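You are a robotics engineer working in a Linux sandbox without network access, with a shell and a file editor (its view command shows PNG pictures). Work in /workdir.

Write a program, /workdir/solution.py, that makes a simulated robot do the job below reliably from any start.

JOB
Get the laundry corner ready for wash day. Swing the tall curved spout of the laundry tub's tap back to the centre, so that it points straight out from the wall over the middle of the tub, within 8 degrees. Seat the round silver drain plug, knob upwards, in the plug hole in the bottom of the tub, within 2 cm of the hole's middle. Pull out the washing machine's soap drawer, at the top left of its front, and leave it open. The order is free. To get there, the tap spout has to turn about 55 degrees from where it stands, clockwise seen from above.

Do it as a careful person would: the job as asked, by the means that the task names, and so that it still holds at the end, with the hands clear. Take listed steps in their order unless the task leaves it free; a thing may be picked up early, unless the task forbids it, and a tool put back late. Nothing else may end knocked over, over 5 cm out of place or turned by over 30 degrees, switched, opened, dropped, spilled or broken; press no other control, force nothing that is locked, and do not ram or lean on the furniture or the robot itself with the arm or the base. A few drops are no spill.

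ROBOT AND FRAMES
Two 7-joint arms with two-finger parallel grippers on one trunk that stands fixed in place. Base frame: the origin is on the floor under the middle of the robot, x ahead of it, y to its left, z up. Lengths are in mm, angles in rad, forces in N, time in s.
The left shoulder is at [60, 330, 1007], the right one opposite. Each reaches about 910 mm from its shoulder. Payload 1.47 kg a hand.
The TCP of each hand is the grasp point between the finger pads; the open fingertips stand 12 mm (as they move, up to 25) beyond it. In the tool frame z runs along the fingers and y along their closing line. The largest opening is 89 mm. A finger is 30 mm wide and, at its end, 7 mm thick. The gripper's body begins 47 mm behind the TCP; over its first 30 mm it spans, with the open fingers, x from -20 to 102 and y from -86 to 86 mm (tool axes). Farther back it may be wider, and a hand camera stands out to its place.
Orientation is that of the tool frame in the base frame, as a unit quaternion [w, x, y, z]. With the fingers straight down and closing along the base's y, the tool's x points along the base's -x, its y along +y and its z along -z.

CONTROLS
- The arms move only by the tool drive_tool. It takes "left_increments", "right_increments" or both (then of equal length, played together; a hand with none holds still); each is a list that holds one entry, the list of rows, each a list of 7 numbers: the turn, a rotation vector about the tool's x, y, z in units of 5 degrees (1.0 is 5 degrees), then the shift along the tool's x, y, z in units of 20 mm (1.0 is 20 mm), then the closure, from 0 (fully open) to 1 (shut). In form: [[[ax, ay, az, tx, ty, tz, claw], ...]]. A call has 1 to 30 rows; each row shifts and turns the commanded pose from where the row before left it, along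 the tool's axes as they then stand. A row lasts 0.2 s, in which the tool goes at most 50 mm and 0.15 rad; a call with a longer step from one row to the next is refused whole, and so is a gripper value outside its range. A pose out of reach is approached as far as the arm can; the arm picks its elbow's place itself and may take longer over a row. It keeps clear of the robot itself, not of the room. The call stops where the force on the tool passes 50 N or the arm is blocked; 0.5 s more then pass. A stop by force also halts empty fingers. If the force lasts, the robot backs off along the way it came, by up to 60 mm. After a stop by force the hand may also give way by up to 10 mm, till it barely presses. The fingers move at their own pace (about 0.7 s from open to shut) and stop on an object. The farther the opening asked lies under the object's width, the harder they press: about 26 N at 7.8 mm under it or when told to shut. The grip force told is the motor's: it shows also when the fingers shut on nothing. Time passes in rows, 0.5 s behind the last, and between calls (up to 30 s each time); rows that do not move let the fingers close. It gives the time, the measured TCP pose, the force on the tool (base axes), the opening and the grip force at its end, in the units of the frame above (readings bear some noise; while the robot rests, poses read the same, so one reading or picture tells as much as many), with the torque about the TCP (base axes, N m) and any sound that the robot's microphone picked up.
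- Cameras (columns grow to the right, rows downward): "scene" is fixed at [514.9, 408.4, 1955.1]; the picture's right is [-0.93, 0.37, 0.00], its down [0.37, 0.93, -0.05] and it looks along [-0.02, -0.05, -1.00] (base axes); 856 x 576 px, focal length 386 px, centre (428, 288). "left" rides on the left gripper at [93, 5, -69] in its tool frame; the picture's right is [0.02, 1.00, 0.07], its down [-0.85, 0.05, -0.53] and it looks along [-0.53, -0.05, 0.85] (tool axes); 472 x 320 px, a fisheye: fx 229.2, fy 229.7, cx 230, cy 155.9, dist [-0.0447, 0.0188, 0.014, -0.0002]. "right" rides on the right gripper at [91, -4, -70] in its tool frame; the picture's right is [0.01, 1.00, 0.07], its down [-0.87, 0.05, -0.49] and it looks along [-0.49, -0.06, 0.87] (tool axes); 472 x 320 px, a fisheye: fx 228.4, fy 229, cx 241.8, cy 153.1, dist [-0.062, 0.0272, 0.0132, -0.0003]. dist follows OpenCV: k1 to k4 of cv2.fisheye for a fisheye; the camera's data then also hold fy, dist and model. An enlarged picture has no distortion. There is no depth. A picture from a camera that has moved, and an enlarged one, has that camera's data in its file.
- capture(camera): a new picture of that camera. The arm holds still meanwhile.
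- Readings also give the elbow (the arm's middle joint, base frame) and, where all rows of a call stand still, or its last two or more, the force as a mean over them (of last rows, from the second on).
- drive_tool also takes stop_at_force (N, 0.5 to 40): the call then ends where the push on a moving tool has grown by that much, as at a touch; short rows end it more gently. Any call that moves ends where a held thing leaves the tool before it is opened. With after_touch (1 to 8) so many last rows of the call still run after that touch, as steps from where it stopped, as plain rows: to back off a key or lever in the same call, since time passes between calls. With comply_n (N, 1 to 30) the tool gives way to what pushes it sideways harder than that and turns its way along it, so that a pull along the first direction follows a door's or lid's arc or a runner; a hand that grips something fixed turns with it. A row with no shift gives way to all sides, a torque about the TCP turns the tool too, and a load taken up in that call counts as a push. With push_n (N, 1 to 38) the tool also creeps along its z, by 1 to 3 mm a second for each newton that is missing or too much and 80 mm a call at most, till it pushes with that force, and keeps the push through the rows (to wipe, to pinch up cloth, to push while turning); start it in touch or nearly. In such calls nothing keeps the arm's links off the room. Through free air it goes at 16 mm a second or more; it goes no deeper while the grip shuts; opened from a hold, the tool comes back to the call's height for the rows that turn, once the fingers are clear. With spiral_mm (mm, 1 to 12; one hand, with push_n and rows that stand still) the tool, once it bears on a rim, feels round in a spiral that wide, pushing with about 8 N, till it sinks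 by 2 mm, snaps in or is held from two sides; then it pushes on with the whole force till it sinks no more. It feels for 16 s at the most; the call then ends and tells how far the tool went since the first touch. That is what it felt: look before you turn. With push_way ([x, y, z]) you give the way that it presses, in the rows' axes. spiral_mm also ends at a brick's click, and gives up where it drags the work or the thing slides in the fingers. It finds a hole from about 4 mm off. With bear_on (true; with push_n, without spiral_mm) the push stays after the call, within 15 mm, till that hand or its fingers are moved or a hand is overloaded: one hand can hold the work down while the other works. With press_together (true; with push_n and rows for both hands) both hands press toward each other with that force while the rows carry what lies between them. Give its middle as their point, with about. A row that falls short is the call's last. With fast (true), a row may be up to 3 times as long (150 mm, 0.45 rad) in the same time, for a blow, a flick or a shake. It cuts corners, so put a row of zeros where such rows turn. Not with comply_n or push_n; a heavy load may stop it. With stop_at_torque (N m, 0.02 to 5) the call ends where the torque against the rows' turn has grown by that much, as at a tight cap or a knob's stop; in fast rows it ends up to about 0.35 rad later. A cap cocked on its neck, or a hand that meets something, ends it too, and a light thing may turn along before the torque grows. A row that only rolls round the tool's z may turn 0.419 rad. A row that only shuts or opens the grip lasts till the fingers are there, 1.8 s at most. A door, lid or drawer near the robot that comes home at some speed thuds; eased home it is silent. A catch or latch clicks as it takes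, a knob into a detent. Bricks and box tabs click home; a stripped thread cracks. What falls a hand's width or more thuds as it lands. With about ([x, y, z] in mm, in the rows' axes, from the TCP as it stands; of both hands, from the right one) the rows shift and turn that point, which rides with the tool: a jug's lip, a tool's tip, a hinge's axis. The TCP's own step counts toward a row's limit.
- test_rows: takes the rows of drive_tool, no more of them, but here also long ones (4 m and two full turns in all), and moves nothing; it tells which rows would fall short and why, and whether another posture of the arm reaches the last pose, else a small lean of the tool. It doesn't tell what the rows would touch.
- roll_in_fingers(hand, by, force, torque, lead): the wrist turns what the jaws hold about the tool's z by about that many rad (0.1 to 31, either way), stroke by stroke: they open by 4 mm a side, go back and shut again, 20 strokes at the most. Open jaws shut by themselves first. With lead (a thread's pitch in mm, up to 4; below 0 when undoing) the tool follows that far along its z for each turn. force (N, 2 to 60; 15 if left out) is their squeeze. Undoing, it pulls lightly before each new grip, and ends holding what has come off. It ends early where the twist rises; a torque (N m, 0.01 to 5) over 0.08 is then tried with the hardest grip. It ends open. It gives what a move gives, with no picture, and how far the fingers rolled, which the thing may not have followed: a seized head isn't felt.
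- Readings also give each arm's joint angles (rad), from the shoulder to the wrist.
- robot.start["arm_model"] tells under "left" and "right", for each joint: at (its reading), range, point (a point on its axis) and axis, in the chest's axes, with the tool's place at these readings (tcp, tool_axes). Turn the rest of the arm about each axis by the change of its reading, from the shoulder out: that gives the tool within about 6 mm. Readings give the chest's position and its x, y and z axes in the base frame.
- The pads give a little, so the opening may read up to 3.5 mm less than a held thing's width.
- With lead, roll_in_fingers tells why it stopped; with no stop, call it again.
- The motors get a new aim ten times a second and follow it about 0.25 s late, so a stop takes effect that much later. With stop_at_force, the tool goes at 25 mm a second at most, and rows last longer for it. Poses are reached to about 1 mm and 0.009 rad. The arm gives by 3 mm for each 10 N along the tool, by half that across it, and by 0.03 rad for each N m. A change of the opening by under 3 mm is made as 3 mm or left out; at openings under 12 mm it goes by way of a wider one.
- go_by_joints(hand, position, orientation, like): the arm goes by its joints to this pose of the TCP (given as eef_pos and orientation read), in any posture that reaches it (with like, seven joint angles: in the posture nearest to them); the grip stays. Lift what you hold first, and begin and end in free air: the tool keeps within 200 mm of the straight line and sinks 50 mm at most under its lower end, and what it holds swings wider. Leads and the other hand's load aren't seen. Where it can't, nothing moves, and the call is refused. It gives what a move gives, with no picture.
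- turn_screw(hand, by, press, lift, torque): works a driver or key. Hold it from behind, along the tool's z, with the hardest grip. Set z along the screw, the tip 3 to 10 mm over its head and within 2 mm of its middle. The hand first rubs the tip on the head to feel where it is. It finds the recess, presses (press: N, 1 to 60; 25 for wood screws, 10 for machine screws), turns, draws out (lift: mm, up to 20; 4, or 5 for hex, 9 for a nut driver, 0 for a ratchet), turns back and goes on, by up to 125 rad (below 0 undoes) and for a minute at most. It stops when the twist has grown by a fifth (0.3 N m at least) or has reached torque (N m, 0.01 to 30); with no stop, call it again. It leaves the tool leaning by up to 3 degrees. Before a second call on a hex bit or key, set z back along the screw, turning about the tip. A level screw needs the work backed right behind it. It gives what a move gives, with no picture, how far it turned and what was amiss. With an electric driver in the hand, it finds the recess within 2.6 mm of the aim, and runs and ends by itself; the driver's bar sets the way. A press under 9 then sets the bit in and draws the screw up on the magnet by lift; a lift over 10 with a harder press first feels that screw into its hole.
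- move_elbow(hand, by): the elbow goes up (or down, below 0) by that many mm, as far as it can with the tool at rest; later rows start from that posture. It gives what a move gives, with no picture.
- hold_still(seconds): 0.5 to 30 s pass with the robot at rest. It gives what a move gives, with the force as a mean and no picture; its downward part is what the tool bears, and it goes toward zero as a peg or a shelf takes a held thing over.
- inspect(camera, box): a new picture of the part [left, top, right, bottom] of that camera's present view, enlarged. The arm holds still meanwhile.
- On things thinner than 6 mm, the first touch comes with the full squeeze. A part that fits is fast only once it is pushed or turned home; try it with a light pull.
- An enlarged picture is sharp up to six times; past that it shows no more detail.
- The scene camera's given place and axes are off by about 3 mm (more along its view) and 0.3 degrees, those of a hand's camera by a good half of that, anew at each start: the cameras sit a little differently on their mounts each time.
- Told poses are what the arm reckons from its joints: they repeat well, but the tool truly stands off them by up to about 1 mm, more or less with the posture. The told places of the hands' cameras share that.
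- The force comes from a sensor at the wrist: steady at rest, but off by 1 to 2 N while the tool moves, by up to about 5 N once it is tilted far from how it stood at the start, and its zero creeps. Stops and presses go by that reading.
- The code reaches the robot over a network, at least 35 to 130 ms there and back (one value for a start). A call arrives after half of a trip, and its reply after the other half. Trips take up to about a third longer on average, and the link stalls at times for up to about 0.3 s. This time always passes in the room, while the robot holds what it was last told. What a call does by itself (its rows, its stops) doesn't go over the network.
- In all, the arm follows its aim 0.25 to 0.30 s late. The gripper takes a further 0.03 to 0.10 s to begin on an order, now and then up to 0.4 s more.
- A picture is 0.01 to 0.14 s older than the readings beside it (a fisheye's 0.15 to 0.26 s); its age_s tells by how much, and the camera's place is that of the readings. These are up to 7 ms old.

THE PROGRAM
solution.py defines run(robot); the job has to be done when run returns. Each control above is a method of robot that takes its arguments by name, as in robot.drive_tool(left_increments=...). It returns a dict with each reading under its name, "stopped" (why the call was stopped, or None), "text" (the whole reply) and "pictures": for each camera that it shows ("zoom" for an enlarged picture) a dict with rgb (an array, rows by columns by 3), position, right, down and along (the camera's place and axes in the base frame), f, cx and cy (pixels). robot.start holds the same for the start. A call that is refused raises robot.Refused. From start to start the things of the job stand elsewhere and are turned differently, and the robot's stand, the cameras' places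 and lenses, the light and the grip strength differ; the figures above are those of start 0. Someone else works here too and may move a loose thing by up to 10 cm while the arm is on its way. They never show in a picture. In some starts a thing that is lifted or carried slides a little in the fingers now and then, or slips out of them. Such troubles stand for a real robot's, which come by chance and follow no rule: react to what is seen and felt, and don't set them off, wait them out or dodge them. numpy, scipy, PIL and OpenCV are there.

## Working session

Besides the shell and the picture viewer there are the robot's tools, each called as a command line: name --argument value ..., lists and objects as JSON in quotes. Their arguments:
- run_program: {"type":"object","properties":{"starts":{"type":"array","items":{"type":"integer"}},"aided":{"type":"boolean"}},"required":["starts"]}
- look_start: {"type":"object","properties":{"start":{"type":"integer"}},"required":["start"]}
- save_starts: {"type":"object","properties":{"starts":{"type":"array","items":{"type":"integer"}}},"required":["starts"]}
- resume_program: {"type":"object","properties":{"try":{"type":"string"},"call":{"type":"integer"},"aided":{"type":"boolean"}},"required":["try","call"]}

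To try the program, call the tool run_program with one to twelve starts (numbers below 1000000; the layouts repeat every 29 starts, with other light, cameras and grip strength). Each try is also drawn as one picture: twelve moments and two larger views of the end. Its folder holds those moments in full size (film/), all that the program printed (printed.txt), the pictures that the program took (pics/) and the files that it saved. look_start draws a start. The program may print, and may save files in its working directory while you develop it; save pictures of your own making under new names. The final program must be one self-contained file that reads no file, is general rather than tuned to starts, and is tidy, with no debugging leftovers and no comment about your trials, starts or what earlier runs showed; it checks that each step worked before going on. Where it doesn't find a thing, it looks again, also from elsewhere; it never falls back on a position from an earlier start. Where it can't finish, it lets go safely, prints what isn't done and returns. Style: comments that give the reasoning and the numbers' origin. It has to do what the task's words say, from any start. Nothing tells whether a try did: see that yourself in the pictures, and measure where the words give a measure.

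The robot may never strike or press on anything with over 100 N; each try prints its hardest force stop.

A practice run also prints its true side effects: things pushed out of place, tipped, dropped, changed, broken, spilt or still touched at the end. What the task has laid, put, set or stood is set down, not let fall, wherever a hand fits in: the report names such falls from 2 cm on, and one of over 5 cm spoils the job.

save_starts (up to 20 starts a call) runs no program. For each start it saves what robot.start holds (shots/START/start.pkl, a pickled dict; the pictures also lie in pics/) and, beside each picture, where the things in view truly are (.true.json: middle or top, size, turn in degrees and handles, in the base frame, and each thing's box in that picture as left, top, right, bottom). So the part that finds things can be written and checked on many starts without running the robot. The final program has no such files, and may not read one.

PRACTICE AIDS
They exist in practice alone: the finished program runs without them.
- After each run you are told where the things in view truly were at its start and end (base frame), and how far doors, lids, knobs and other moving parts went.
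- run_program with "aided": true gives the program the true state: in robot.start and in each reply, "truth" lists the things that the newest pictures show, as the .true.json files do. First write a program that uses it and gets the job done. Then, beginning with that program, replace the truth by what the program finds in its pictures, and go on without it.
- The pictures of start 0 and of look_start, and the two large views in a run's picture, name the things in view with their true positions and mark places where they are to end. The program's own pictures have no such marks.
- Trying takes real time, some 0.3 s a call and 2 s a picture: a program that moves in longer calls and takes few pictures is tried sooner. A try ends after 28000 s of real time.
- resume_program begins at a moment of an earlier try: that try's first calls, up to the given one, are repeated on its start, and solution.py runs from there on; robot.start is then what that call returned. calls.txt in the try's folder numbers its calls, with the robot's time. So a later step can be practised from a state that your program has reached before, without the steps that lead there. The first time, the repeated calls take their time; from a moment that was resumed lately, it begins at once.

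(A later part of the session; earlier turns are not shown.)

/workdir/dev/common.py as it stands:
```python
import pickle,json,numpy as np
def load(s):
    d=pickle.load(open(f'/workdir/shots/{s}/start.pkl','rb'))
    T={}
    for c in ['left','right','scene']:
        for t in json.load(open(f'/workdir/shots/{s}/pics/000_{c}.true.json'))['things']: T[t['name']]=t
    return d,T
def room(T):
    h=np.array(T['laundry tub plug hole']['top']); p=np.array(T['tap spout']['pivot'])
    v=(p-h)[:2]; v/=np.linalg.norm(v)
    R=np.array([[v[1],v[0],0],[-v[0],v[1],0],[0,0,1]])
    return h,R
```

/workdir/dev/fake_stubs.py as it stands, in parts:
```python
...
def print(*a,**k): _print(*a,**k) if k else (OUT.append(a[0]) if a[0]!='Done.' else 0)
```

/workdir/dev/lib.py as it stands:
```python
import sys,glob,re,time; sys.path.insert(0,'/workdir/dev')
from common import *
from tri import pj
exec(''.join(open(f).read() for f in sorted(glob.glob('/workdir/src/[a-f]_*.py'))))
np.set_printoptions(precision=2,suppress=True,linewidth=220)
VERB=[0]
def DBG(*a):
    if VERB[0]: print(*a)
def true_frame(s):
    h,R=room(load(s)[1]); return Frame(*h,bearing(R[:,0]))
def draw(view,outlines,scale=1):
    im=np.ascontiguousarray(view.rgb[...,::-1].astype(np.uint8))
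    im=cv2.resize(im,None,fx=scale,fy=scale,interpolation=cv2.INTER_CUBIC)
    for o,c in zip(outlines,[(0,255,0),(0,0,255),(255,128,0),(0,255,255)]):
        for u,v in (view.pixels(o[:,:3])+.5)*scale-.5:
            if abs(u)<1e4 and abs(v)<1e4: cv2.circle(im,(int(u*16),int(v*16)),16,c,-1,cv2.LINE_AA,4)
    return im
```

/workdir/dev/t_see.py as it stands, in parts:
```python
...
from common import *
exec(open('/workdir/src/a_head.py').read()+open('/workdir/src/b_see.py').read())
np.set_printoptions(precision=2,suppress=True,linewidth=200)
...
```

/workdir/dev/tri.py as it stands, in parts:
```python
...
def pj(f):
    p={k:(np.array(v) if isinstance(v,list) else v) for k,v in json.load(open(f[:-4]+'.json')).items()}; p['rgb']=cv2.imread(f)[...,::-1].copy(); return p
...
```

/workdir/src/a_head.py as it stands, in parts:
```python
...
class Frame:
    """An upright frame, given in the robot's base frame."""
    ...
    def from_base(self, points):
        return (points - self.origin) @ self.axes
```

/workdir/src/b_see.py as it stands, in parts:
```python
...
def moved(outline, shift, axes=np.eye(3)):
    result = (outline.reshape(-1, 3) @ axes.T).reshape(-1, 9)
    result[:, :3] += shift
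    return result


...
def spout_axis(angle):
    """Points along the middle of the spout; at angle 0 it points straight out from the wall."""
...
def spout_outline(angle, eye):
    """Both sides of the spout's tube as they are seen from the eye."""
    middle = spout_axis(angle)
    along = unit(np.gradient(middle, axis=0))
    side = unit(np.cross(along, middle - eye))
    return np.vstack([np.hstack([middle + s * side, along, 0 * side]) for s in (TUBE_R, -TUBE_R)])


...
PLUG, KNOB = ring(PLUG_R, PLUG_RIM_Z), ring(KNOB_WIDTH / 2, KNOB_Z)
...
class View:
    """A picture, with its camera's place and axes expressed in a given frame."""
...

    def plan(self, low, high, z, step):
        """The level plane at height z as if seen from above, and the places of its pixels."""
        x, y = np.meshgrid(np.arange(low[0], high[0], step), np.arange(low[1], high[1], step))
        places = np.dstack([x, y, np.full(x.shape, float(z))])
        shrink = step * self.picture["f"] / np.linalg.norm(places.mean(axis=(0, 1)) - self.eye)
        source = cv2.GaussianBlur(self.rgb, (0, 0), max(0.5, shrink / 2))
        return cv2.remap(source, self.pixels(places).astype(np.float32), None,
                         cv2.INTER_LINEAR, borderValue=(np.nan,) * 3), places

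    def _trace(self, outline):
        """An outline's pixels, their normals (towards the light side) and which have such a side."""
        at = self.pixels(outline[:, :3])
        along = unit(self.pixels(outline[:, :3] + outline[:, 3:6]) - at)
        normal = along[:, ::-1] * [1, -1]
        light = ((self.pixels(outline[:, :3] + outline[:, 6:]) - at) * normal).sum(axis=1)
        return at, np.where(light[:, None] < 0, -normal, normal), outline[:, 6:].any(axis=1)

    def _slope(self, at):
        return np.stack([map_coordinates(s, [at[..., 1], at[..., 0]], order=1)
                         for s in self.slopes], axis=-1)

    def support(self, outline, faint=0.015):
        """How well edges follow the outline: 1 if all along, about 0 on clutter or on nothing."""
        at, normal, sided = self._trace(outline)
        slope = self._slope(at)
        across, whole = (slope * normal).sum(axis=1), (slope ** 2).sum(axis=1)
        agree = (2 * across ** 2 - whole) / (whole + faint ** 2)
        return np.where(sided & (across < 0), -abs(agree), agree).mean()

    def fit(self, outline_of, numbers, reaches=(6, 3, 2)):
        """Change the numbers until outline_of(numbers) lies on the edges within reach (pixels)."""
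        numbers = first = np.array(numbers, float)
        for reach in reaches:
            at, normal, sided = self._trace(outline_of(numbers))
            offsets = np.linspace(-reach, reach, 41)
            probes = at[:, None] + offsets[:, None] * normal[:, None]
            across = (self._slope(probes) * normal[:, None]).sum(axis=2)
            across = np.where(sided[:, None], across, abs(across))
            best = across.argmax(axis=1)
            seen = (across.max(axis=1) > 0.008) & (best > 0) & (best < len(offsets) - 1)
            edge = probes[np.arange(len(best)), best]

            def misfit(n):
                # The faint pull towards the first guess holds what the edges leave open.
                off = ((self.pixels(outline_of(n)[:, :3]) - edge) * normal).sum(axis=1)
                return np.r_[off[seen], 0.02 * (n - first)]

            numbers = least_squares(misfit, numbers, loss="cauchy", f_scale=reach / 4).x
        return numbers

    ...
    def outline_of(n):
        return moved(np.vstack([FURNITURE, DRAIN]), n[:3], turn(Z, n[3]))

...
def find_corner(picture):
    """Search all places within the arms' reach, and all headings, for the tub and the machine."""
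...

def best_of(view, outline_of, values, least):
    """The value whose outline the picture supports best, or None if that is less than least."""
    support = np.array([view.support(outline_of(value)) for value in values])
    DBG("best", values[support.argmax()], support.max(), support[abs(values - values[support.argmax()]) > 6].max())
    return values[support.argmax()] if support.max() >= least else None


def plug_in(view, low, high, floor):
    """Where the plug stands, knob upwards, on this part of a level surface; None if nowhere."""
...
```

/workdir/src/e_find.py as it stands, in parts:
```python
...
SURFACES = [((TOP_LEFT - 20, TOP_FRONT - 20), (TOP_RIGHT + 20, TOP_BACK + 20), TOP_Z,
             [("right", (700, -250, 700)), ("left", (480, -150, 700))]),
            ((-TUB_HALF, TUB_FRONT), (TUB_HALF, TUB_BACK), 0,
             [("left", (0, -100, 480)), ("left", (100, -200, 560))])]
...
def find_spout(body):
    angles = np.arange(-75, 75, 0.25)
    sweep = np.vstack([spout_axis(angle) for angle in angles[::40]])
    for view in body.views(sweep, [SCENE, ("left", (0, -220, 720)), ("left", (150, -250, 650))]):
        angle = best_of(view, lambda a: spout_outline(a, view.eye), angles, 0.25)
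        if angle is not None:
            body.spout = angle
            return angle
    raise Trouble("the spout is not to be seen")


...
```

run_program --starts '[1,3,4,5,6,7,8,9,12,16,17,77]' --aided true

```text
start 1: the program ran to its end; ended at 2 s after 3 calls; force stops 0; side effects: none; picture: runs/011_start1/film.png
truly, at the start (base frame, mm): tap spout middle [762.0, 696.0, 1137.0], turned to 55.0 degrees (shut 0.0, open 60.0); plug middle [828.0, -80.0, 871.0], turned 37.0 degrees; laundry tub plug hole top [546.0, 600.0, 557.0], turned -50.0 degrees; washing machine soap drawer middle [703.0, 50.0, 777.0], slid to 37.4 (shut 0.0, open 200.0); service area breaker middle [-75.0, 521.0, 1436.0], turned to 28.0 degrees (shut -28.0, open 28.0); fuse box cover middle [-132.0, 448.0, 1414.0], turned to -0.0 degrees (shut 0.0, open 100.0)
truly, at the end (base frame, mm): tap spout middle [762.0, 696.0, 1137.0], turned to 55.0 degrees (shut 0.0, open 60.0); plug middle [828.0, -80.0, 871.0], turned 37.0 degrees; laundry tub plug hole top [546.0, 600.0, 557.0], turned -50.0 degrees; washing machine soap drawer middle [703.0, 50.0, 777.0], slid to 37.4 (shut 0.0, open 200.0); service area breaker middle [-75.0, 521.0, 1436.0], turned to 28.0 degrees (shut -28.0, open 28.0); fuse box cover middle [-132.0, 448.0, 1414.0], turned to -0.0 degrees (shut 0.0, open 100.0)
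truly, parts that move: tap spout turns from 0 (shut) to 60 (open) degrees: 55 at the start, 55 to 55 on the way, 55 at the end; washing machine soap drawer slides from 0 (shut) to 200 (open) mm: 37.4 at the start, 37.4 to 37.4 on the way, 37.4 at the end; service area breaker turns from -28 (shut) to 28 (open) degrees: 28 at the start, 28 to 28 on the way, 28 at the end; fuse box cover turns from 0 (shut) to 100 (open) degrees: -0 at the start, -0 to -0 on the way, -0 at the end

start 3: the program ran to its end; ended at 2 s after 3 calls; force stops 0; side effects: none; picture: runs/011_start3/film.png
truly, at the start (base frame, mm): tap spout middle [56.0, 1062.0, 1127.0], turned to 55.0 degrees (shut 0.0, open 60.0); plug middle [687.0, 685.0, 860.0], turned 20.0 degrees; laundry tub plug hole top [-24.0, 840.0, 547.0], turned -4.0 degrees; washing machine soap drawer middle [484.0, 584.0, 766.0], slid to 28.2 (shut 0.0, open 200.0)
truly, at the end (base frame, mm): tap spout middle [56.0, 1062.0, 1127.0], turned to 55.0 degrees (shut 0.0, open 60.0); plug middle [687.0, 685.0, 860.0], turned 20.0 degrees; laundry tub plug hole top [-24.0, 840.0, 547.0], turned -4.0 degrees; washing machine soap drawer middle [484.0, 584.0, 766.0], slid to 28.2 (shut 0.0, open 200.0)
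truly, parts that move: tap spout turns from 0 (shut) to 60 (open) degrees: 55 at the start, 55 to 55 on the way, 55 at the end; washing machine soap drawer slides from 0 (shut) to 200 (open) mm: 28.2 at the start, 28.2 to 28.2 on the way, 28.2 at the end

start 4: the program ran to its end; ended at 2 s after 3 calls; force stops 0; side effects: none; picture: runs/011_start4/film.png
truly, at the start (base frame, mm): tap spout middle [671.0, 762.0, 1122.0], turned to 55.0 degrees (shut 0.0, open 60.0); plug middle [842.0, -97.0, 856.0], turned 114.0 degrees; laundry tub plug hole top [457.0, 661.0, 542.0], turned -49.0 degrees; washing machine soap drawer middle [657.0, 139.0, 762.0], slid to 0.0 (shut 0.0, open 200.0)
truly, at the end (base frame, mm): tap spout middle [671.0, 762.0, 1122.0], turned to 55.0 degrees (shut 0.0, open 60.0); plug middle [842.0, -97.0, 856.0], turned 114.0 degrees; laundry tub plug hole top [457.0, 661.0, 542.0], turned -49.0 degrees; washing machine soap drawer middle [657.0, 139.0, 762.0], slid to 0.0 (shut 0.0, open 200.0)
truly, parts that move: tap spout turns from 0 (shut) to 60 (open) degrees: 55 at the start, 55 to 55 on the way, 55 at the end; washing machine soap drawer slides from 0 (shut) to 200 (open) mm: 0 at the start, 0 to 0 on the way, 0 at the end

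start 5: the program ran to its end; ended at 2 s after 3 calls; force stops 0; side effects: none; picture: runs/011_start5/film.png
truly, at the start (base frame, mm): tap spout middle [961.0, 163.0, 1138.0], turned to 55.0 degrees (shut 0.0, open 60.0); plug middle [520.0, -293.0, 871.0], turned 88.0 degrees; laundry tub plug hole top [733.0, 223.0, 558.0], turned -89.0 degrees; washing machine soap drawer middle [522.0, -305.0, 777.0], slid to 27.5 (shut 0.0, open 200.0)
truly, at the end (base frame, mm): tap spout middle [961.0, 163.0, 1138.0], turned to 55.0 degrees (shut 0.0, open 60.0); plug middle [520.0, -293.0, 871.0], turned 88.0 degrees; laundry tub plug hole top [733.0, 223.0, 558.0], turned -89.0 degrees; washing machine soap drawer middle [522.0, -305.0, 777.0], slid to 27.5 (shut 0.0, open 200.0)
truly, parts that move: tap spout turns from 0 (shut) to 60 (open) degrees: 55 at the start, 55 to 55 on the way, 55 at the end; washing machine soap drawer slides from 0 (shut) to 200 (open) mm: 27.5 at the start, 27.5 to 27.5 on the way, 27.5 at the end

start 6: the program ran to its end; ended at 2 s after 3 calls; force stops 0; side effects: none; picture: runs/011_start6/film.png
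truly, at the start (base frame, mm): tap spout middle [745.0, 737.0, 1130.0], turned to 55.0 degrees (shut 0.0, open 60.0); plug middle [827.0, 91.0, 863.0], turned -6.0 degrees; laundry tub plug hole top [529.0, 641.0, 550.0], turned -50.0 degrees; washing machine soap drawer middle [716.0, 115.0, 769.0], slid to 0.0 (shut 0.0, open 200.0)
truly, at the end (base frame, mm): tap spout middle [745.0, 737.0, 1130.0], turned to 55.0 degrees (shut 0.0, open 60.0); plug middle [827.0, 91.0, 863.0], turned -6.0 degrees; laundry tub plug hole top [529.0, 641.0, 550.0], turned -50.0 degrees; washing machine soap drawer middle [716.0, 115.0, 769.0], slid to 0.0 (shut 0.0, open 200.0)
truly, parts that move: tap spout turns from 0 (shut) to 60 (open) degrees: 55 at the start, 55 to 55 on the way, 55 at the end; washing machine soap drawer slides from 0 (shut) to 200 (open) mm: 0 at the start, 0 to 0 on the way, 0 at the end

start 7: the program ran to its end; ended at 2 s after 3 calls; force stops 0; side effects: none; picture: runs/011_start7/film.png
truly, at the start (base frame, mm): tap spout middle [644.0, 803.0, 1132.0], turned to 55.0 degrees (shut 0.0, open 60.0); plug middle [720.0, 215.0, 866.0], turned -67.0 degrees; laundry tub plug hole top [437.0, 690.0, 552.0], turned -46.0 degrees; washing machine soap drawer middle [665.0, 180.0, 772.0], slid to 0.0 (shut 0.0, open 200.0)
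truly, at the end (base frame, mm): tap spout middle [644.0, 803.0, 1132.0], turned to 55.0 degrees (shut 0.0, open 60.0); plug middle [720.0, 215.0, 866.0], turned -67.0 degrees; laundry tub plug hole top [437.0, 690.0, 552.0], turned -46.0 degrees; washing machine soap drawer middle [665.0, 180.0, 772.0], slid to 0.0 (shut 0.0, open 200.0)
truly, parts that move: tap spout turns from 0 (shut) to 60 (open) degrees: 55 at the start, 55 to 55 on the way, 55 at the end; washing machine soap drawer slides from 0 (shut) to 200 (open) mm: 0 at the start, 0 to 0 on the way, 0 at the end

start 8: the program ran to its end; ended at 2 s after 3 calls; force stops 0; side effects: none; picture: runs/011_start8/film.png
truly, at the start (base frame, mm): tap spout middle [638.0, 796.0, 1137.0], turned to 55.0 degrees (shut 0.0, open 60.0); plug middle [809.0, 392.0, 870.0], turned 68.0 degrees; laundry tub plug hole top [440.0, 668.0, 557.0], turned -41.0 degrees; washing machine soap drawer middle [706.0, 177.0, 776.0], slid to 0.0 (shut 0.0, open 200.0); fuse box cover middle [-205.0, 411.0, 1413.0], turned to -0.0 degrees (shut 0.0, open 100.0)
truly, at the end (base frame, mm): tap spout middle [638.0, 796.0, 1137.0], turned to 55.0 degrees (shut 0.0, open 60.0); plug middle [809.0, 392.0, 870.0], turned 68.0 degrees; laundry tub plug hole top [440.0, 668.0, 557.0], turned -41.0 degrees; washing machine soap drawer middle [706.0, 177.0, 776.0], slid to 0.0 (shut 0.0, open 200.0); fuse box cover middle [-205.0, 411.0, 1413.0], turned to -0.0 degrees (shut 0.0, open 100.0)
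truly, parts that move: tap spout turns from 0 (shut) to 60 (open) degrees: 55 at the start, 55 to 55 on the way, 55 at the end; washing machine soap drawer slides from 0 (shut) to 200 (open) mm: 0 at the start, 0 to 0 on the way, 0 at the end; fuse box cover turns from 0 (shut) to 100 (open) degrees: -0 at the start, -0 to -0 on the way, -0 at the end

start 9: the program ran to its end; ended at 2 s after 3 calls; force stops 0; side effects: none; picture: runs/011_start9/film.png
truly, at the start (base frame, mm): tap spout middle [630.0, 775.0, 1125.0], turned to 55.0 degrees (shut 0.0, open 60.0); plug middle [716.0, 221.0, 858.0], turned -77.0 degrees; laundry tub plug hole top [424.0, 660.0, 545.0], turned -45.0 degrees; washing machine soap drawer middle [658.0, 153.0, 764.0], slid to 0.0 (shut 0.0, open 200.0); fuse box cover middle [-236.0, 445.0, 1401.0], turned to -0.0 degrees (shut 0.0, open 100.0)
truly, at the end (base frame, mm): tap spout middle [630.0, 775.0, 1125.0], turned to 55.0 degrees (shut 0.0, open 60.0); plug middle [716.0, 221.0, 858.0], turned -77.0 degrees; laundry tub plug hole top [424.0, 660.0, 545.0], turned -45.0 degrees; washing machine soap drawer middle [658.0, 153.0, 764.0], slid to 0.0 (shut 0.0, open 200.0); fuse box cover middle [-236.0, 445.0, 1401.0], turned to -0.0 degrees (shut 0.0, open 100.0)
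truly, parts that move: tap spout turns from 0 (shut) to 60 (open) degrees: 55 at the start, 55 to 55 on the way, 55 at the end; washing machine soap drawer slides from 0 (shut) to 200 (open) mm: 0 at the start, 0 to 0 on the way, 0 at the end; fuse box cover turns from 0 (shut) to 100 (open) degrees: -0 at the start, -0 to -0 on the way, -0 at the end

start 12: the program ran to its end; ended at 2 s after 3 calls; force stops 0; side effects: none; picture: runs/011_start12/film.png
truly, at the start (base frame, mm): tap spout middle [305.0, 1072.0, 1138.0], turned to 55.0 degrees (shut 0.0, open 60.0); plug middle [668.0, 278.0, 871.0], turned -46.0 degrees; laundry tub plug hole top [112.0, 935.0, 558.0], turned -39.0 degrees; washing machine soap drawer middle [399.0, 456.0, 777.0], slid to 0.0 (shut 0.0, open 200.0)
truly, at the end (base frame, mm): tap spout middle [305.0, 1072.0, 1138.0], turned to 55.0 degrees (shut 0.0, open 60.0); plug middle [668.0, 278.0, 871.0], turned -46.0 degrees; laundry tub plug hole top [112.0, 935.0, 558.0], turned -39.0 degrees; washing machine soap drawer middle [399.0, 456.0, 777.0], slid to 0.0 (shut 0.0, open 200.0)
truly, parts that move: tap spout turns from 0 (shut) to 60 (open) degrees: 55 at the start, 55 to 55 on the way, 55 at the end; washing machine soap drawer slides from 0 (shut) to 200 (open) mm: 0 at the start, 0 to 0 on the way, 0 at the end

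start 16: the program ran to its end; ended at 2 s after 3 calls; force stops 0; side effects: none; picture: runs/011_start16/film.png
truly, at the start (base frame, mm): tap spout middle [977.0, 135.0, 1138.0], turned to 55.0 degrees (shut 0.0, open 60.0); plug middle [657.0, -311.0, 871.0], turned 97.0 degrees; laundry tub plug hole top [752.0, 206.0, 558.0], turned -92.0 degrees; washing machine soap drawer middle [544.0, -312.0, 777.0], slid to 0.0 (shut 0.0, open 200.0)
truly, at the end (base frame, mm): tap spout middle [977.0, 135.0, 1138.0], turned to 55.0 degrees (shut 0.0, open 60.0); plug middle [657.0, -311.0, 871.0], turned 97.0 degrees; laundry tub plug hole top [752.0, 206.0, 558.0], turned -92.0 degrees; washing machine soap drawer middle [544.0, -312.0, 777.0], slid to 0.0 (shut 0.0, open 200.0)
truly, parts that move: tap spout turns from 0 (shut) to 60 (open) degrees: 55 at the start, 55 to 55 on the way, 55 at the end; washing machine soap drawer slides from 0 (shut) to 200 (open) mm: 0 at the start, 0 to 0 on the way, 0 at the end

start 17: the program ran to its end; ended at 2 s after 3 calls; force stops 0; side effects: none; picture: runs/011_start17/film.png
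truly, at the start (base frame, mm): tap spout middle [675.0, 791.0, 1125.0], turned to 55.0 degrees (shut 0.0, open 60.0); plug middle [847.0, 65.0, 859.0], turned 31.0 degrees; laundry tub plug hole top [457.0, 701.0, 545.0], turned -52.0 degrees; washing machine soap drawer middle [604.0, 150.0, 765.0], slid to 32.7 (shut 0.0, open 200.0)
truly, at the end (base frame, mm): tap spout middle [675.0, 791.0, 1125.0], turned to 55.0 degrees (shut 0.0, open 60.0); plug middle [847.0, 65.0, 859.0], turned 31.0 degrees; laundry tub plug hole top [457.0, 701.0, 545.0], turned -52.0 degrees; washing machine soap drawer middle [604.0, 150.0, 765.0], slid to 32.7 (shut 0.0, open 200.0)
truly, parts that move: tap spout turns from 0 (shut) to 60 (open) degrees: 55 at the start, 55 to 55 on the way, 55 at the end; washing machine soap drawer slides from 0 (shut) to 200 (open) mm: 32.7 at the start, 32.7 to 32.7 on the way, 32.7 at the end

start 77: the program ran to its end; ended at 2 s after 3 calls; force stops 0; side effects: none; picture: runs/011_start77/film.png
truly, at the start (base frame, mm): tap spout middle [693.0, 731.0, 1138.0], turned to 55.0 degrees (shut 0.0, open 60.0); plug middle [582.0, 141.0, 871.0], turned -157.0 degrees; laundry tub plug hole top [477.0, 635.0, 558.0], turned -50.0 degrees; washing machine soap drawer middle [643.0, 93.0, 778.0], slid to 25.7 (shut 0.0, open 200.0); fuse box cover middle [-201.0, 483.0, 1415.0], turned to -0.0 degrees (shut 0.0, open 100.0)
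truly, at the end (base frame, mm): tap spout middle [693.0, 731.0, 1138.0], turned to 55.0 degrees (shut 0.0, open 60.0); plug middle [582.0, 141.0, 871.0], turned -157.0 degrees; laundry tub plug hole top [477.0, 635.0, 558.0], turned -50.0 degrees; washing machine soap drawer middle [643.0, 93.0, 778.0], slid to 25.7 (shut 0.0, open 200.0); fuse box cover middle [-201.0, 483.0, 1415.0], turned to -0.0 degrees (shut 0.0, open 100.0)
truly, parts that move: tap spout turns from 0 (shut) to 60 (open) degrees: 55 at the start, 55 to 55 on the way, 55 at the end; washing machine soap drawer slides from 0 (shut) to 200 (open) mm: 25.7 at the start, 25.7 to 25.7 on the way, 25.7 at the end; fuse box cover turns from 0 (shut) to 100 (open) degrees: -0 at the start, -0 to -0 on the way, -0 at the end
```

```bash
cd /workdir && cat > dev/t_spout.py <<'EOF'
from lib import *
import lib,pickle,os
S=[1,3,4,5,6,7,8,9,12,16,17,77]
D=[]
for run,s,f,a in [('009_start0',0,'001',55),('009_start0',0,'054',-0.5),('009_start2',2,'001',55)]+[(f'011_start{s}',s,'001',55) for s in S]:
    c=f'/workdir/dev/F_{run}.npy'
    if not os.path.exists(c): np.save(c,find_corner(pj(f'/workdir/runs/{run}/pics/000_scene.png'))[0].numbers)
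    F=Frame(*np.load(c))
    D.append((s,a,View(pj(f'/workdir/runs/{run}/pics/{f}_zoom.png'),F)))
if __name__=='__main__':
  ims=[]
  for s,a,v in D:
    g=np.arange(-9,9.1,.5)
    o=spout_outline(a,v.eye)
    M=np.array([[v.support(moved(o,np.array([x,y,0]))) for y in g] for x in g]); i,j=np.unravel_index(M.argmax(),M.shape)
    print(s,'%.0f'%v.frame.numbers[3],v.eye.round(),g[i],g[j],M.max().round(2))
    ims.append(cv2.resize(draw(v,[moved(o,np.array([g[i],g[j],0]))]),(570,384),interpolation=cv2.INTER_AREA))
  cv2.imwrite('/workdir/dev/m.png',np.vstack([np.hstack(ims[i:i+3]) for i in (3,6,9,12)]))
EOF
cd dev && OMP_NUM_THREADS=1 python3 t_spout.py
```

```text
0 -46 [ 241. -157. 1398.] -1.0 -5.0 0.63
0 -46 [ 241. -157. 1398.] -2.0 -3.0 0.61
2 -88 [  37. -407. 1371.] -1.0 -4.0 0.75
1 -50 [ 326. -351. 1419.] -2.0 -3.0 0.75
3 -4 [ 529. -361. 1440.] -1.5 -0.5 0.69
4 -49 [ 315. -133. 1446.] -0.5 -3.5 0.68
5 -89 [ 392. -364. 1399.] -2.5 1.0 0.7
6 -50 [ -52. -270. 1349.] -2.0 -6.0 0.74
7 -46 [ 146. -307. 1398.] -0.5 -2.5 0.72
8 -41 [ 438. -269. 1370.] -0.5 -1.0 0.71
9 -45 [ 357. -351. 1387.] -2.0 -1.5 0.68
12 -39 [ 147. -218. 1447.] 0.5 -0.5 0.69
16 -92 [ 349. -238. 1412.] -2.0 0.0 0.71
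17 -52 [  74. -457. 1372.] 0.5 0.5 0.82
77 -50 [ 366. -205. 1386.] -2.5 -2.0 0.63
```

View /workdir/dev/m.png

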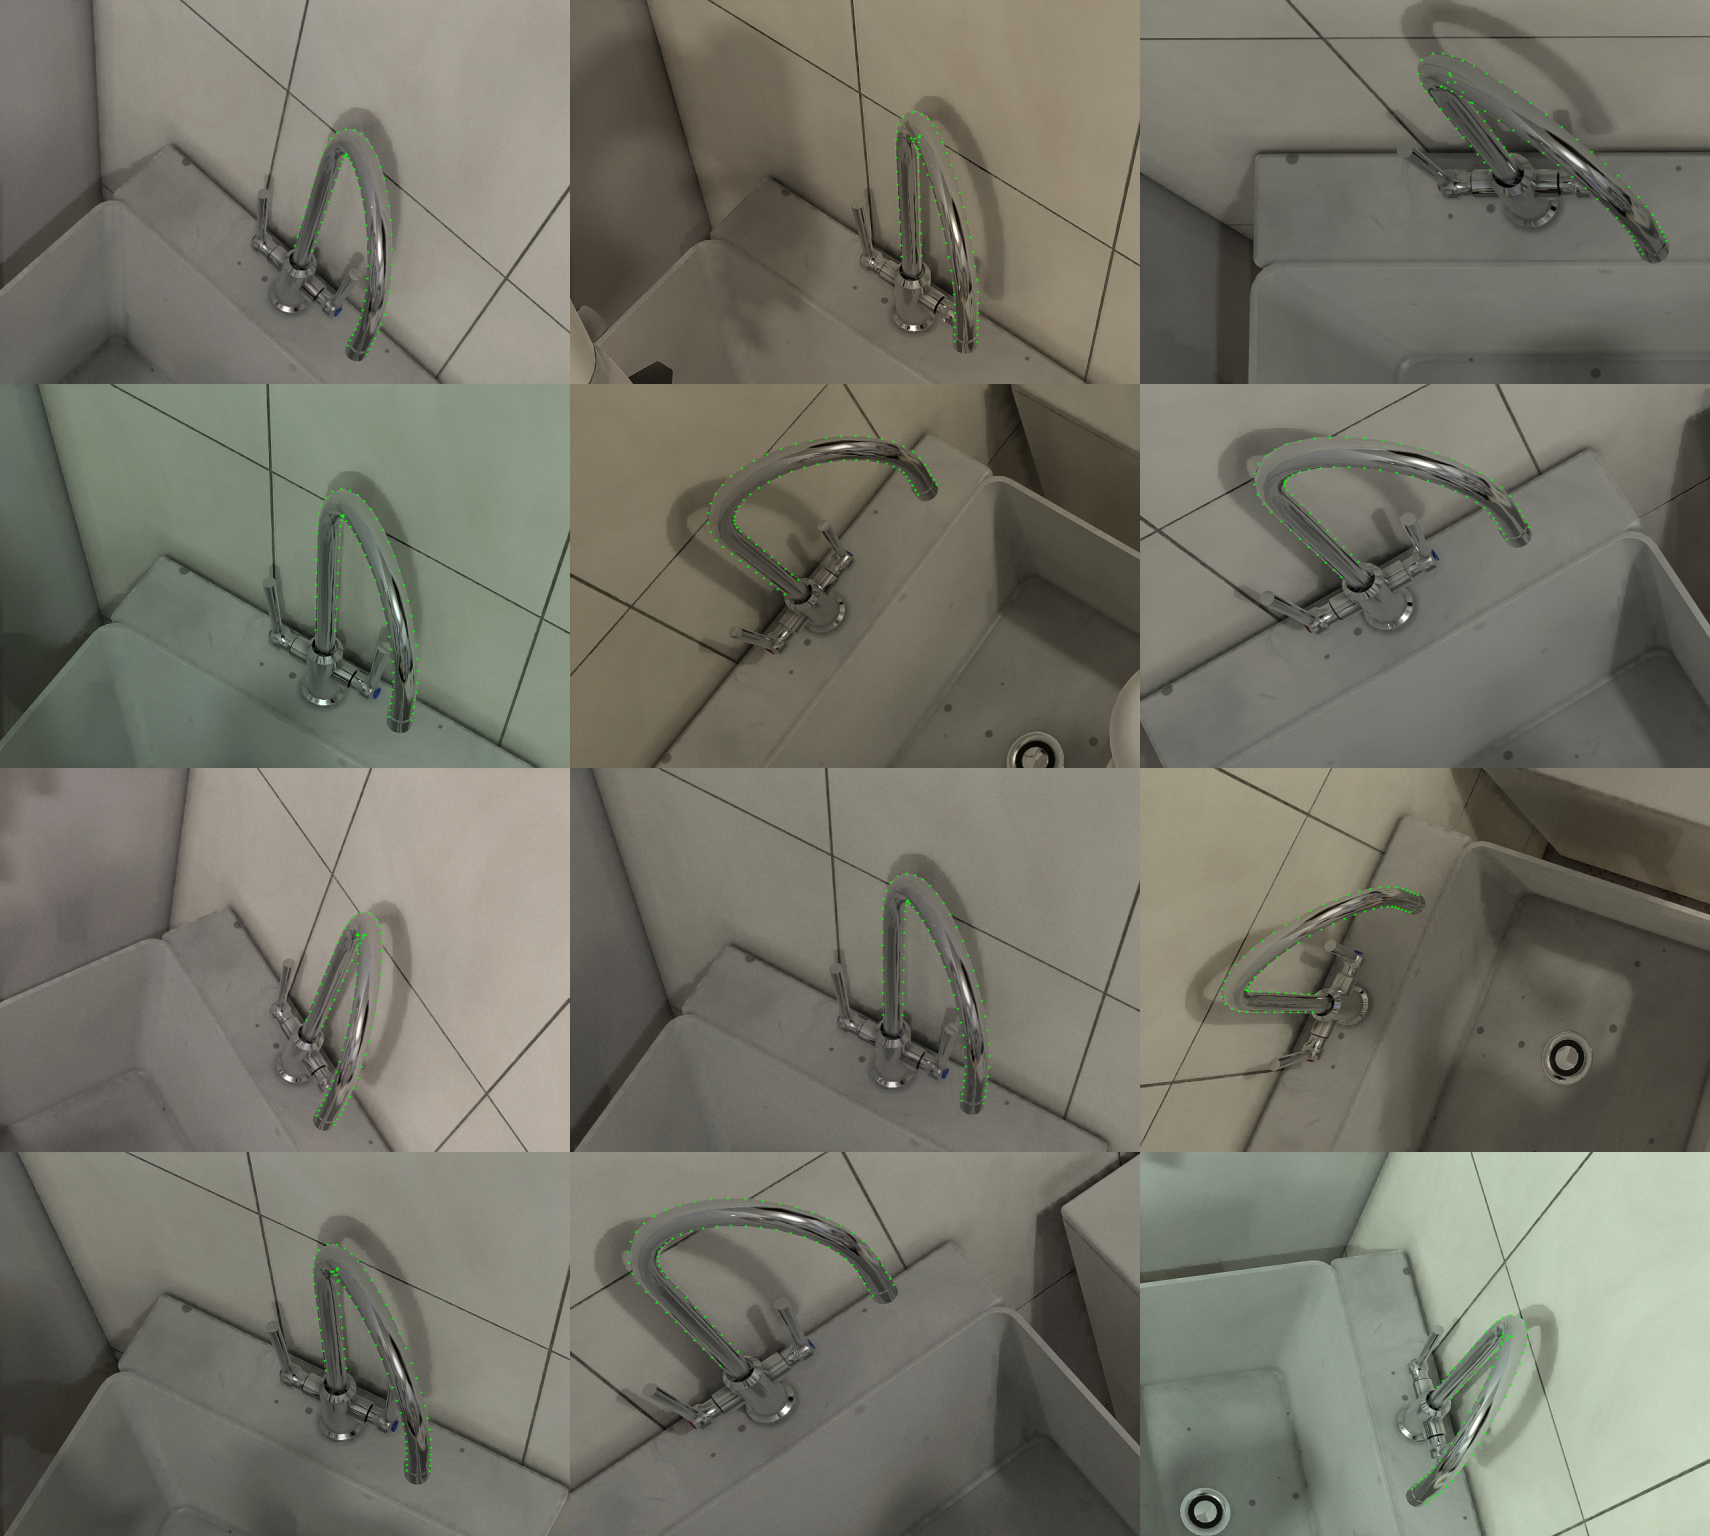

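```bash
cd /workdir && python3 - <<'EOF'
import re
p='src/b_see.py'; s=open(p).read()
old=s[s.index('    def support(self'):s.index('    def fit(self')]
new='''    def support(self, outline, faint=0.015, play=0):
        """How well edges follow the outline: 1 if all along, about 0 on clutter or on nothing.

        Slopes under faint hardly count. The outline may be off by play mm across the view.
        """
        at, normal, sided = self._trace(outline)
        steps = np.arange(-play, play + 1) * self.magnification(outline[:, :3].mean(axis=0))
        slope = self._slope(at + np.array(list(itertools.product(steps, steps)))[:, None])
        across, whole = (slope * normal).sum(axis=2), (slope ** 2).sum(axis=2)
        agree = (2 * across ** 2 - whole) / (whole + faint ** 2)
        return np.where(sided & (across < 0), -abs(agree), agree).mean(axis=1).max()

'''
s=s.replace(old,new)
s=s.replace('''    def plan(self''','''    def magnification(self, point):
        return self.picture["f"] / np.linalg.norm(point - self.eye)

    def plan(self''')
s=s.replace('''step * self.picture["f"] / np.linalg.norm(places.mean(axis=(0, 1)) - self.eye)''','''step * self.magnification(places.mean(axis=(0, 1)))''')
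s=s.replace('def best_of(view, outline_of, values, least):','def best_of(view, outline_of, values, least, play=0):').replace('view.support(outline_of(value)) for','view.support(outline_of(value), play=play) for')
open(p,'w').write(s)
p='src/e_find.py'; s=open(p).read()
s=s.replace('''np.arange(-75, 75, 0.25)''','''np.arange(-75, 75, 0.5)''').replace('''    sweep = np.vstack([spout_axis(angle) for angle in angles[::40]])''','''    sweep = np.vstack([spout_axis(angle) + up * Z for angle in angles[::20] for up in (-20, 30)])''').replace('angles, 0.25)','angles, 0.45, play=5)')
open(p,'w').write(s)
EOF
cat > dev/t2.py <<'EOF'
from t_spout import *
import lib; lib.VERB[0]=1
for s,a,v in D:
    t=time.time(); print(s,a,end=' '); best_of(v,lambda a:spout_outline(a,v.eye),np.arange(-75,75,.5),.4,5)
print(time.time()-t)
ims=[]
for s,a,v in D[3:]:
    print('start',s,true_frame(s).from_base(np.array(load(s)[1]['plug']['centre'])))
    for k,(low,high,floor,_) in zip((2,3),SURFACES):
        w=View(pj(f'/workdir/runs/011_start{s}/pics/00{k}_zoom.png'),v.frame)
        r=plug_in(w,low,high,floor); print('   ->',r)
        if k==2: ims.append(cv2.resize(draw(w,[moved(PLUG,r),moved(KNOB,r)] if r is not None else []),(570,384),interpolation=cv2.INTER_AREA))
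cv2.imwrite('/workdir/dev/m.png',np.vstack([np.hstack(ims[i:i+3]) for i in (0,3,6,9)]))
EOF
cd dev && OMP_NUM_THREADS=1 python3 t2.py
```

```text
0 55 best 54.5 0.6553634358784731 0.4257879250413979
0 -0.5 best -1.0 0.6264220614979823 0.38435664300037387
2 55 best 54.5 0.8330197920569249 0.5796180493723433
1 55 best 54.5 0.768342356329165 0.48560955294686575
3 55 best 55.0 0.6579289281421092 0.6058293879273077
4 55 best 54.5 0.6696205157771685 0.4523526130684747
5 55 best 54.5 0.6289411776306894 0.4973886896534814
6 55 best 54.5 0.748790328022828 0.47002094847825704
7 55 best 55.0 0.7039070947159026 0.4882872587516113
8 55 best 55.5 0.70422366136974 0.5405656700545777
9 55 best 54.5 0.6680656162735459 0.430301701011532
12 55 best 55.5 0.7274330427508355 0.5136503243161483
16 55 best 55.0 0.7183777437241451 0.46878622555859395
17 55 best 55.5 0.8016146602321463 0.5231360226672952
77 55 best 54.5 0.665258144133662 0.5135426460217882
0.3477201461791992
start 1 [ 703.64 -216.36  314.  ]
  plug? [ 698.46 -214.92  300.  ] 0.7968807795241099 0.6214783189072942 0
  plug? [436.31 237.69 300.  ] 0.35575289652309966 0.03504457249363499 0
  plug? [454.7  238.75 300.  ] 0.4896294953030192 0.2506129925797391 0
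  plug? [599.67  47.39 300.  ] 0.3096915875052148 0.10333709908428224 0
   -> [ 698.46 -214.92  300.  ]
  plug? [2.53 0.15 0.  ] 0.8872990932171291 -0.12385168332523379 0.4619508228046752
  plug? [ 217.33 -208.45    0.  ] 0.3585355553908556 0.01747951757418861 0
   -> None
start 3 [ 720.1  -104.89  313.  ]
  plug? [ 714.13 -111.27  300.  ] 0.6641273691308766 0.15235000639781135 0
  plug? [ 722.02 -108.52  300.  ] 0.6464633982538049 0.009675664449302632 0
  plug? [599.48 151.55 300.  ] 0.6051387303879813 -0.16158101810683995 0
  plug? [604.95 130.92 300.  ] 0.5381595756309563 0.2862467216757259 0
  plug? [597.34 127.61 300.  ] 0.5076243085669602 0.2426581072399208 0
   -> [ 714.13 -111.27  300.  ]
  plug? [-0.64 -0.47  0.  ] 0.8054794605202801 0.05533897269615872 0.26832412718253545
  plug? [ 8.78 -1.37  0.  ] 0.5480595258810825 -0.09559139176400126 0.24652331621555476
  plug? [ 162.13 -206.13    0.  ] 0.35459733503363405 -0.0008533759789798818 0
  plug? [ 226.01 -222.14    0.  ] 0.335889831914933 0.0017615331544144908 0
   -> None
start 4 [ 824.19 -208.55  314.  ]
  plug? [ 819.19 -208.16  300.  ] 0.8133116088018779 0.6915247068668435 0
  plug? [655.73 194.26 300.  ] 0.488216190487104 0.21893769860333553 0
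  plug? [674.06 207.77 300.  ] 0.4845806472323447 -0.027722319760484115 0
  plug? [434.35 243.02 300.  ] 0.3143234194144957 -0.005603902996891902 0
   -> [ 819.19 -208.16  300.  ]
  plug? [ 1.92 -0.47  0.  ] 0.8615534750376298 -0.1573356055732241 0.4984369164645535
  plug? [ 218.37 -214.88    0.  ] 0.3601043874208319 -0.010557000724372406 0
   -> None
start 5 [ 512.81 -220.56  313.  ]
  plug? [ 507.29 -219.8   300.  ] 0.8263690840247331 0.600802231897552 0
  plug? [578.85 242.22 300.  ] 0.4218331813169149 0.3374181008383223 0
  plug? [566.03 247.59 300.  ] 0.5015121309521778 0.19142103614727288 0
  plug? [573.69 245.9  300.  ] 0.5591359807277262 0.23088990659345066 0
  plug? [440.13 260.3  300.  ] 0.3770162366481929 -0.06428784590429627 0
   -> [ 507.29 -219.8   300.  ]
  plug? [-1.99 -1.96  0.  ] 0.8703895426771845 -0.04703136230071012 0.22820624282534155
  plug? [ 198.69 -204.36    0.  ] 0.3522798370695151 0.018708567741987262 0
   -> None
start 6 [ 613.7  -121.14  313.  ]
  plug? [ 609.06 -121.58  300.  ] 0.8414597931559693 0.7470561019032932 0
  plug? [673.46 195.49 300.  ] 0.5338972491646018 0.010059107752325427 0
  plug? [618.42 226.86 300.  ] 0.5291505052790423 0.03701671392565819 0
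  plug? [637.68 171.96 300.  ] 0.37236394203189543 -0.31298851582139436 0
  plug? [432.47 252.5  300.  ] 0.3239453010414209 0.16243589553169369 0
   -> [ 609.06 -121.58  300.  ]
  plug? [ 3.97 -2.77  0.  ] 0.8199090744968727 -0.03767965312888211 0.9549180047931626
   -> None
start 7 [ 537.71 -128.76  314.  ]
  plug? [ 534.35 -127.47  300.  ] 0.7899026649600914 0.5501142333173376 0
  plug? [500.84 230.28 300.  ] 0.5589327984688497 0.25130548088148236 0
  plug? [427.89 241.92 300.  ] 0.4538786757116176 -0.0040357634828617735 0
  plug? [517.1  262.27 300.  ] 0.4738401155263517 0.018659792449854638 0
  plug? [497.96 225.91 300.  ] 0.4774224053320526 -0.15917541276602604 0
   -> [ 534.35 -127.47  300.  ]
  plug? [ 3.08 -2.09  0.  ] 0.8874111334066329 -0.09139022607828766 0.9610006241073703
  plug? [ 219.64 -215.04    0.  ] 0.3449881990173232 -0.008634150273069546 0
   -> None
start 8 [459.3   37.18 313.  ]
  plug? [456.05  37.37 300.  ] 0.6994529947607099 0.5831636329785899 0
  plug? [456.85  45.41 300.  ] 0.5627051682009866 0.07860156502540615 0
  plug? [472.46 246.51 300.  ] 0.47533929219866616 0.03852607884601934 0
  plug? [487.74 246.21 300.  ] 0.5876141451696032 0.28337634515971794 0
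  plug? [438.23  41.57 300.  ] 0.342444047275454 -0.07470511340125152 0
   -> [456.05  37.37 300.  ]
  plug? [ 0.78 -1.2   0.  ] 0.8704857389333015 -0.06044205024466248 0.31753770101814116
  plug? [-15.52  -3.89   0.  ] 0.6700905808899739 -0.06608860305192078 0.34380474037715925
  plug? [ 9.11 -0.67  0.  ] 0.6663608166370972 0.09229454030251454 0.3339366167301045
  plug? [ 184.35 -231.37    0.  ] 0.32091265668147906 0.07300160185714764 0
   -> None
start 9 [ 517.16 -102.6   313.  ]
  plug? [ 511.59 -102.17  300.  ] 0.7505163638654859 0.4561130838563301 0
  plug? [698.97 223.01 300.  ] 0.5057849096887095 -0.022118109728680002 0
  plug? [711.7 256.1 300. ] 0.374064671613937 0.13171833976725159 0
  plug? [ 965.34 -246.65  300.  ] 0.3563121131547368 -0.020046866781492024 0
  plug? [629.94 242.6  300.  ] 0.3584535125975202 -0.04586368865756788 0
   -> [ 511.59 -102.17  300.  ]
  plug? [-1.96 -3.55  0.  ] 0.8876448253731573 -0.07701503412266507 0.3983543870485806
  plug? [-16.62   0.72   0.  ] 0.5506166860978746 -0.026117396489348618 0.4843921447571533
  plug? [ 5.42 10.49  0.  ] 0.5574460519906003 -0.0431037911827122 0.42567407661332113
  plug? [ 207.3  -207.28    0.  ] 0.36841307483486246 0.02198794404766113 0
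  plug? [ 223.95 -221.69    0.  ] 0.3103944893003246 0.021201232657984664 0
   -> None
start 12 [ 845.71 -159.9   313.  ]
  plug? [ 840.62 -160.52  300.  ] 0.8124624061419518 0.7976014830259478 0
  plug? [619.32 170.88 300.  ] 0.504164925149159 -0.07278804226473383 0
  plug? [596.68 160.15 300.  ] 0.4742902979715457 0.24551281105757472 0
  plug? [579.73 209.44 300.  ] 0.39443962032806357 -0.03405126401837274 0
   -> [ 840.62 -160.52  300.  ]
  plug? [ 0.16 -0.98  0.  ] 0.8756369297484591 -0.0976039685179065 0.42258328781071275
  plug? [ 217.63 -215.64    0.  ] 0.3840673718555064 -0.026588141469250804 0
  plug? [217.33 156.82   0.  ] 0.3353577977443975 -0.013225867857763479 0
   -> None
start 16 [519.57 -79.76 313.  ]
  plug? [515.42 -77.81 300.  ] 0.6822358825047553 0.5966119488046046 0
  plug? [455.96 222.53 300.  ] 0.5828617159179724 -0.00595043517012174 0
  plug? [457.44 203.29 300.  ] 0.6232006624250745 0.2005120760384981 0
  plug? [456.3  203.07 300.  ] 0.6317713611466284 0.07876900428288668 0
  plug? [457.51 203.66 300.  ] 0.6270535974819659 0.17857266162497012 0
   -> [515.42 -77.81 300.  ]
  plug? [ 1.4  -2.84  0.  ] 0.8906632360316776 -0.17555390134025314 0.34511952431877674
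  plug? [ -5.58 -12.96   0.  ] 0.5258104343150206 0.38128088156793316 0.3310751329680171
  plug? [ 211.88 -217.82    0.  ] 0.32377603734946825 0.013005757521198482 0
   -> [ -5.58 -12.96   0.  ]
start 17 [741.08 -85.96 314.  ]
  plug? [738.58 -84.27 300.  ] 0.8476484581692082 0.7049536965450208 0
  plug? [679.1  258.91 300.  ] 0.4682013618004153 0.22972527452594216 0
  plug? [648.79 225.18 300.  ] 0.40247692464171664 -0.05594036355045998 0
  plug? [653.77 212.89 300.  ] 0.3758642464708782 0.14777682460877928 0
  plug? [432.42 247.34 300.  ] 0.32147803144134307 0.014895809875852017 0
   -> [738.58 -84.27 300.  ]
  plug? [-2.78 -3.02  0.  ] 0.8432803270800658 0.038862488999933206 0.5049124895956596
  plug? [-0.32  7.03  0.  ] 0.7580430230282654 0.07644132987933817 0.5334669996971872
   -> None
start 77 [ 446.83 -235.38  313.  ]
  plug? [ 441.85 -233.51  300.  ] 0.5460280768418132 0.2239415399872319 0
  plug? [ 448.94 -231.26  300.  ] 0.5526195310269831 0.011834556389470044 0
  plug? [571.93 170.98 300.  ] 0.5509156013270399 -0.050126918941946576 0
  plug? [547.47 209.64 300.  ] 0.34069964625980703 -0.028645116596928064 0
  plug? [567.42 157.93 300.  ] 0.548210856370089 0.0016361902232001554 0
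   -> [ 441.85 -233.51  300.  ]
  plug? [ 1.32 -1.02  0.  ] 0.9154588475334235 -0.15823778909665928 0.4375915100210179
   -> None
```

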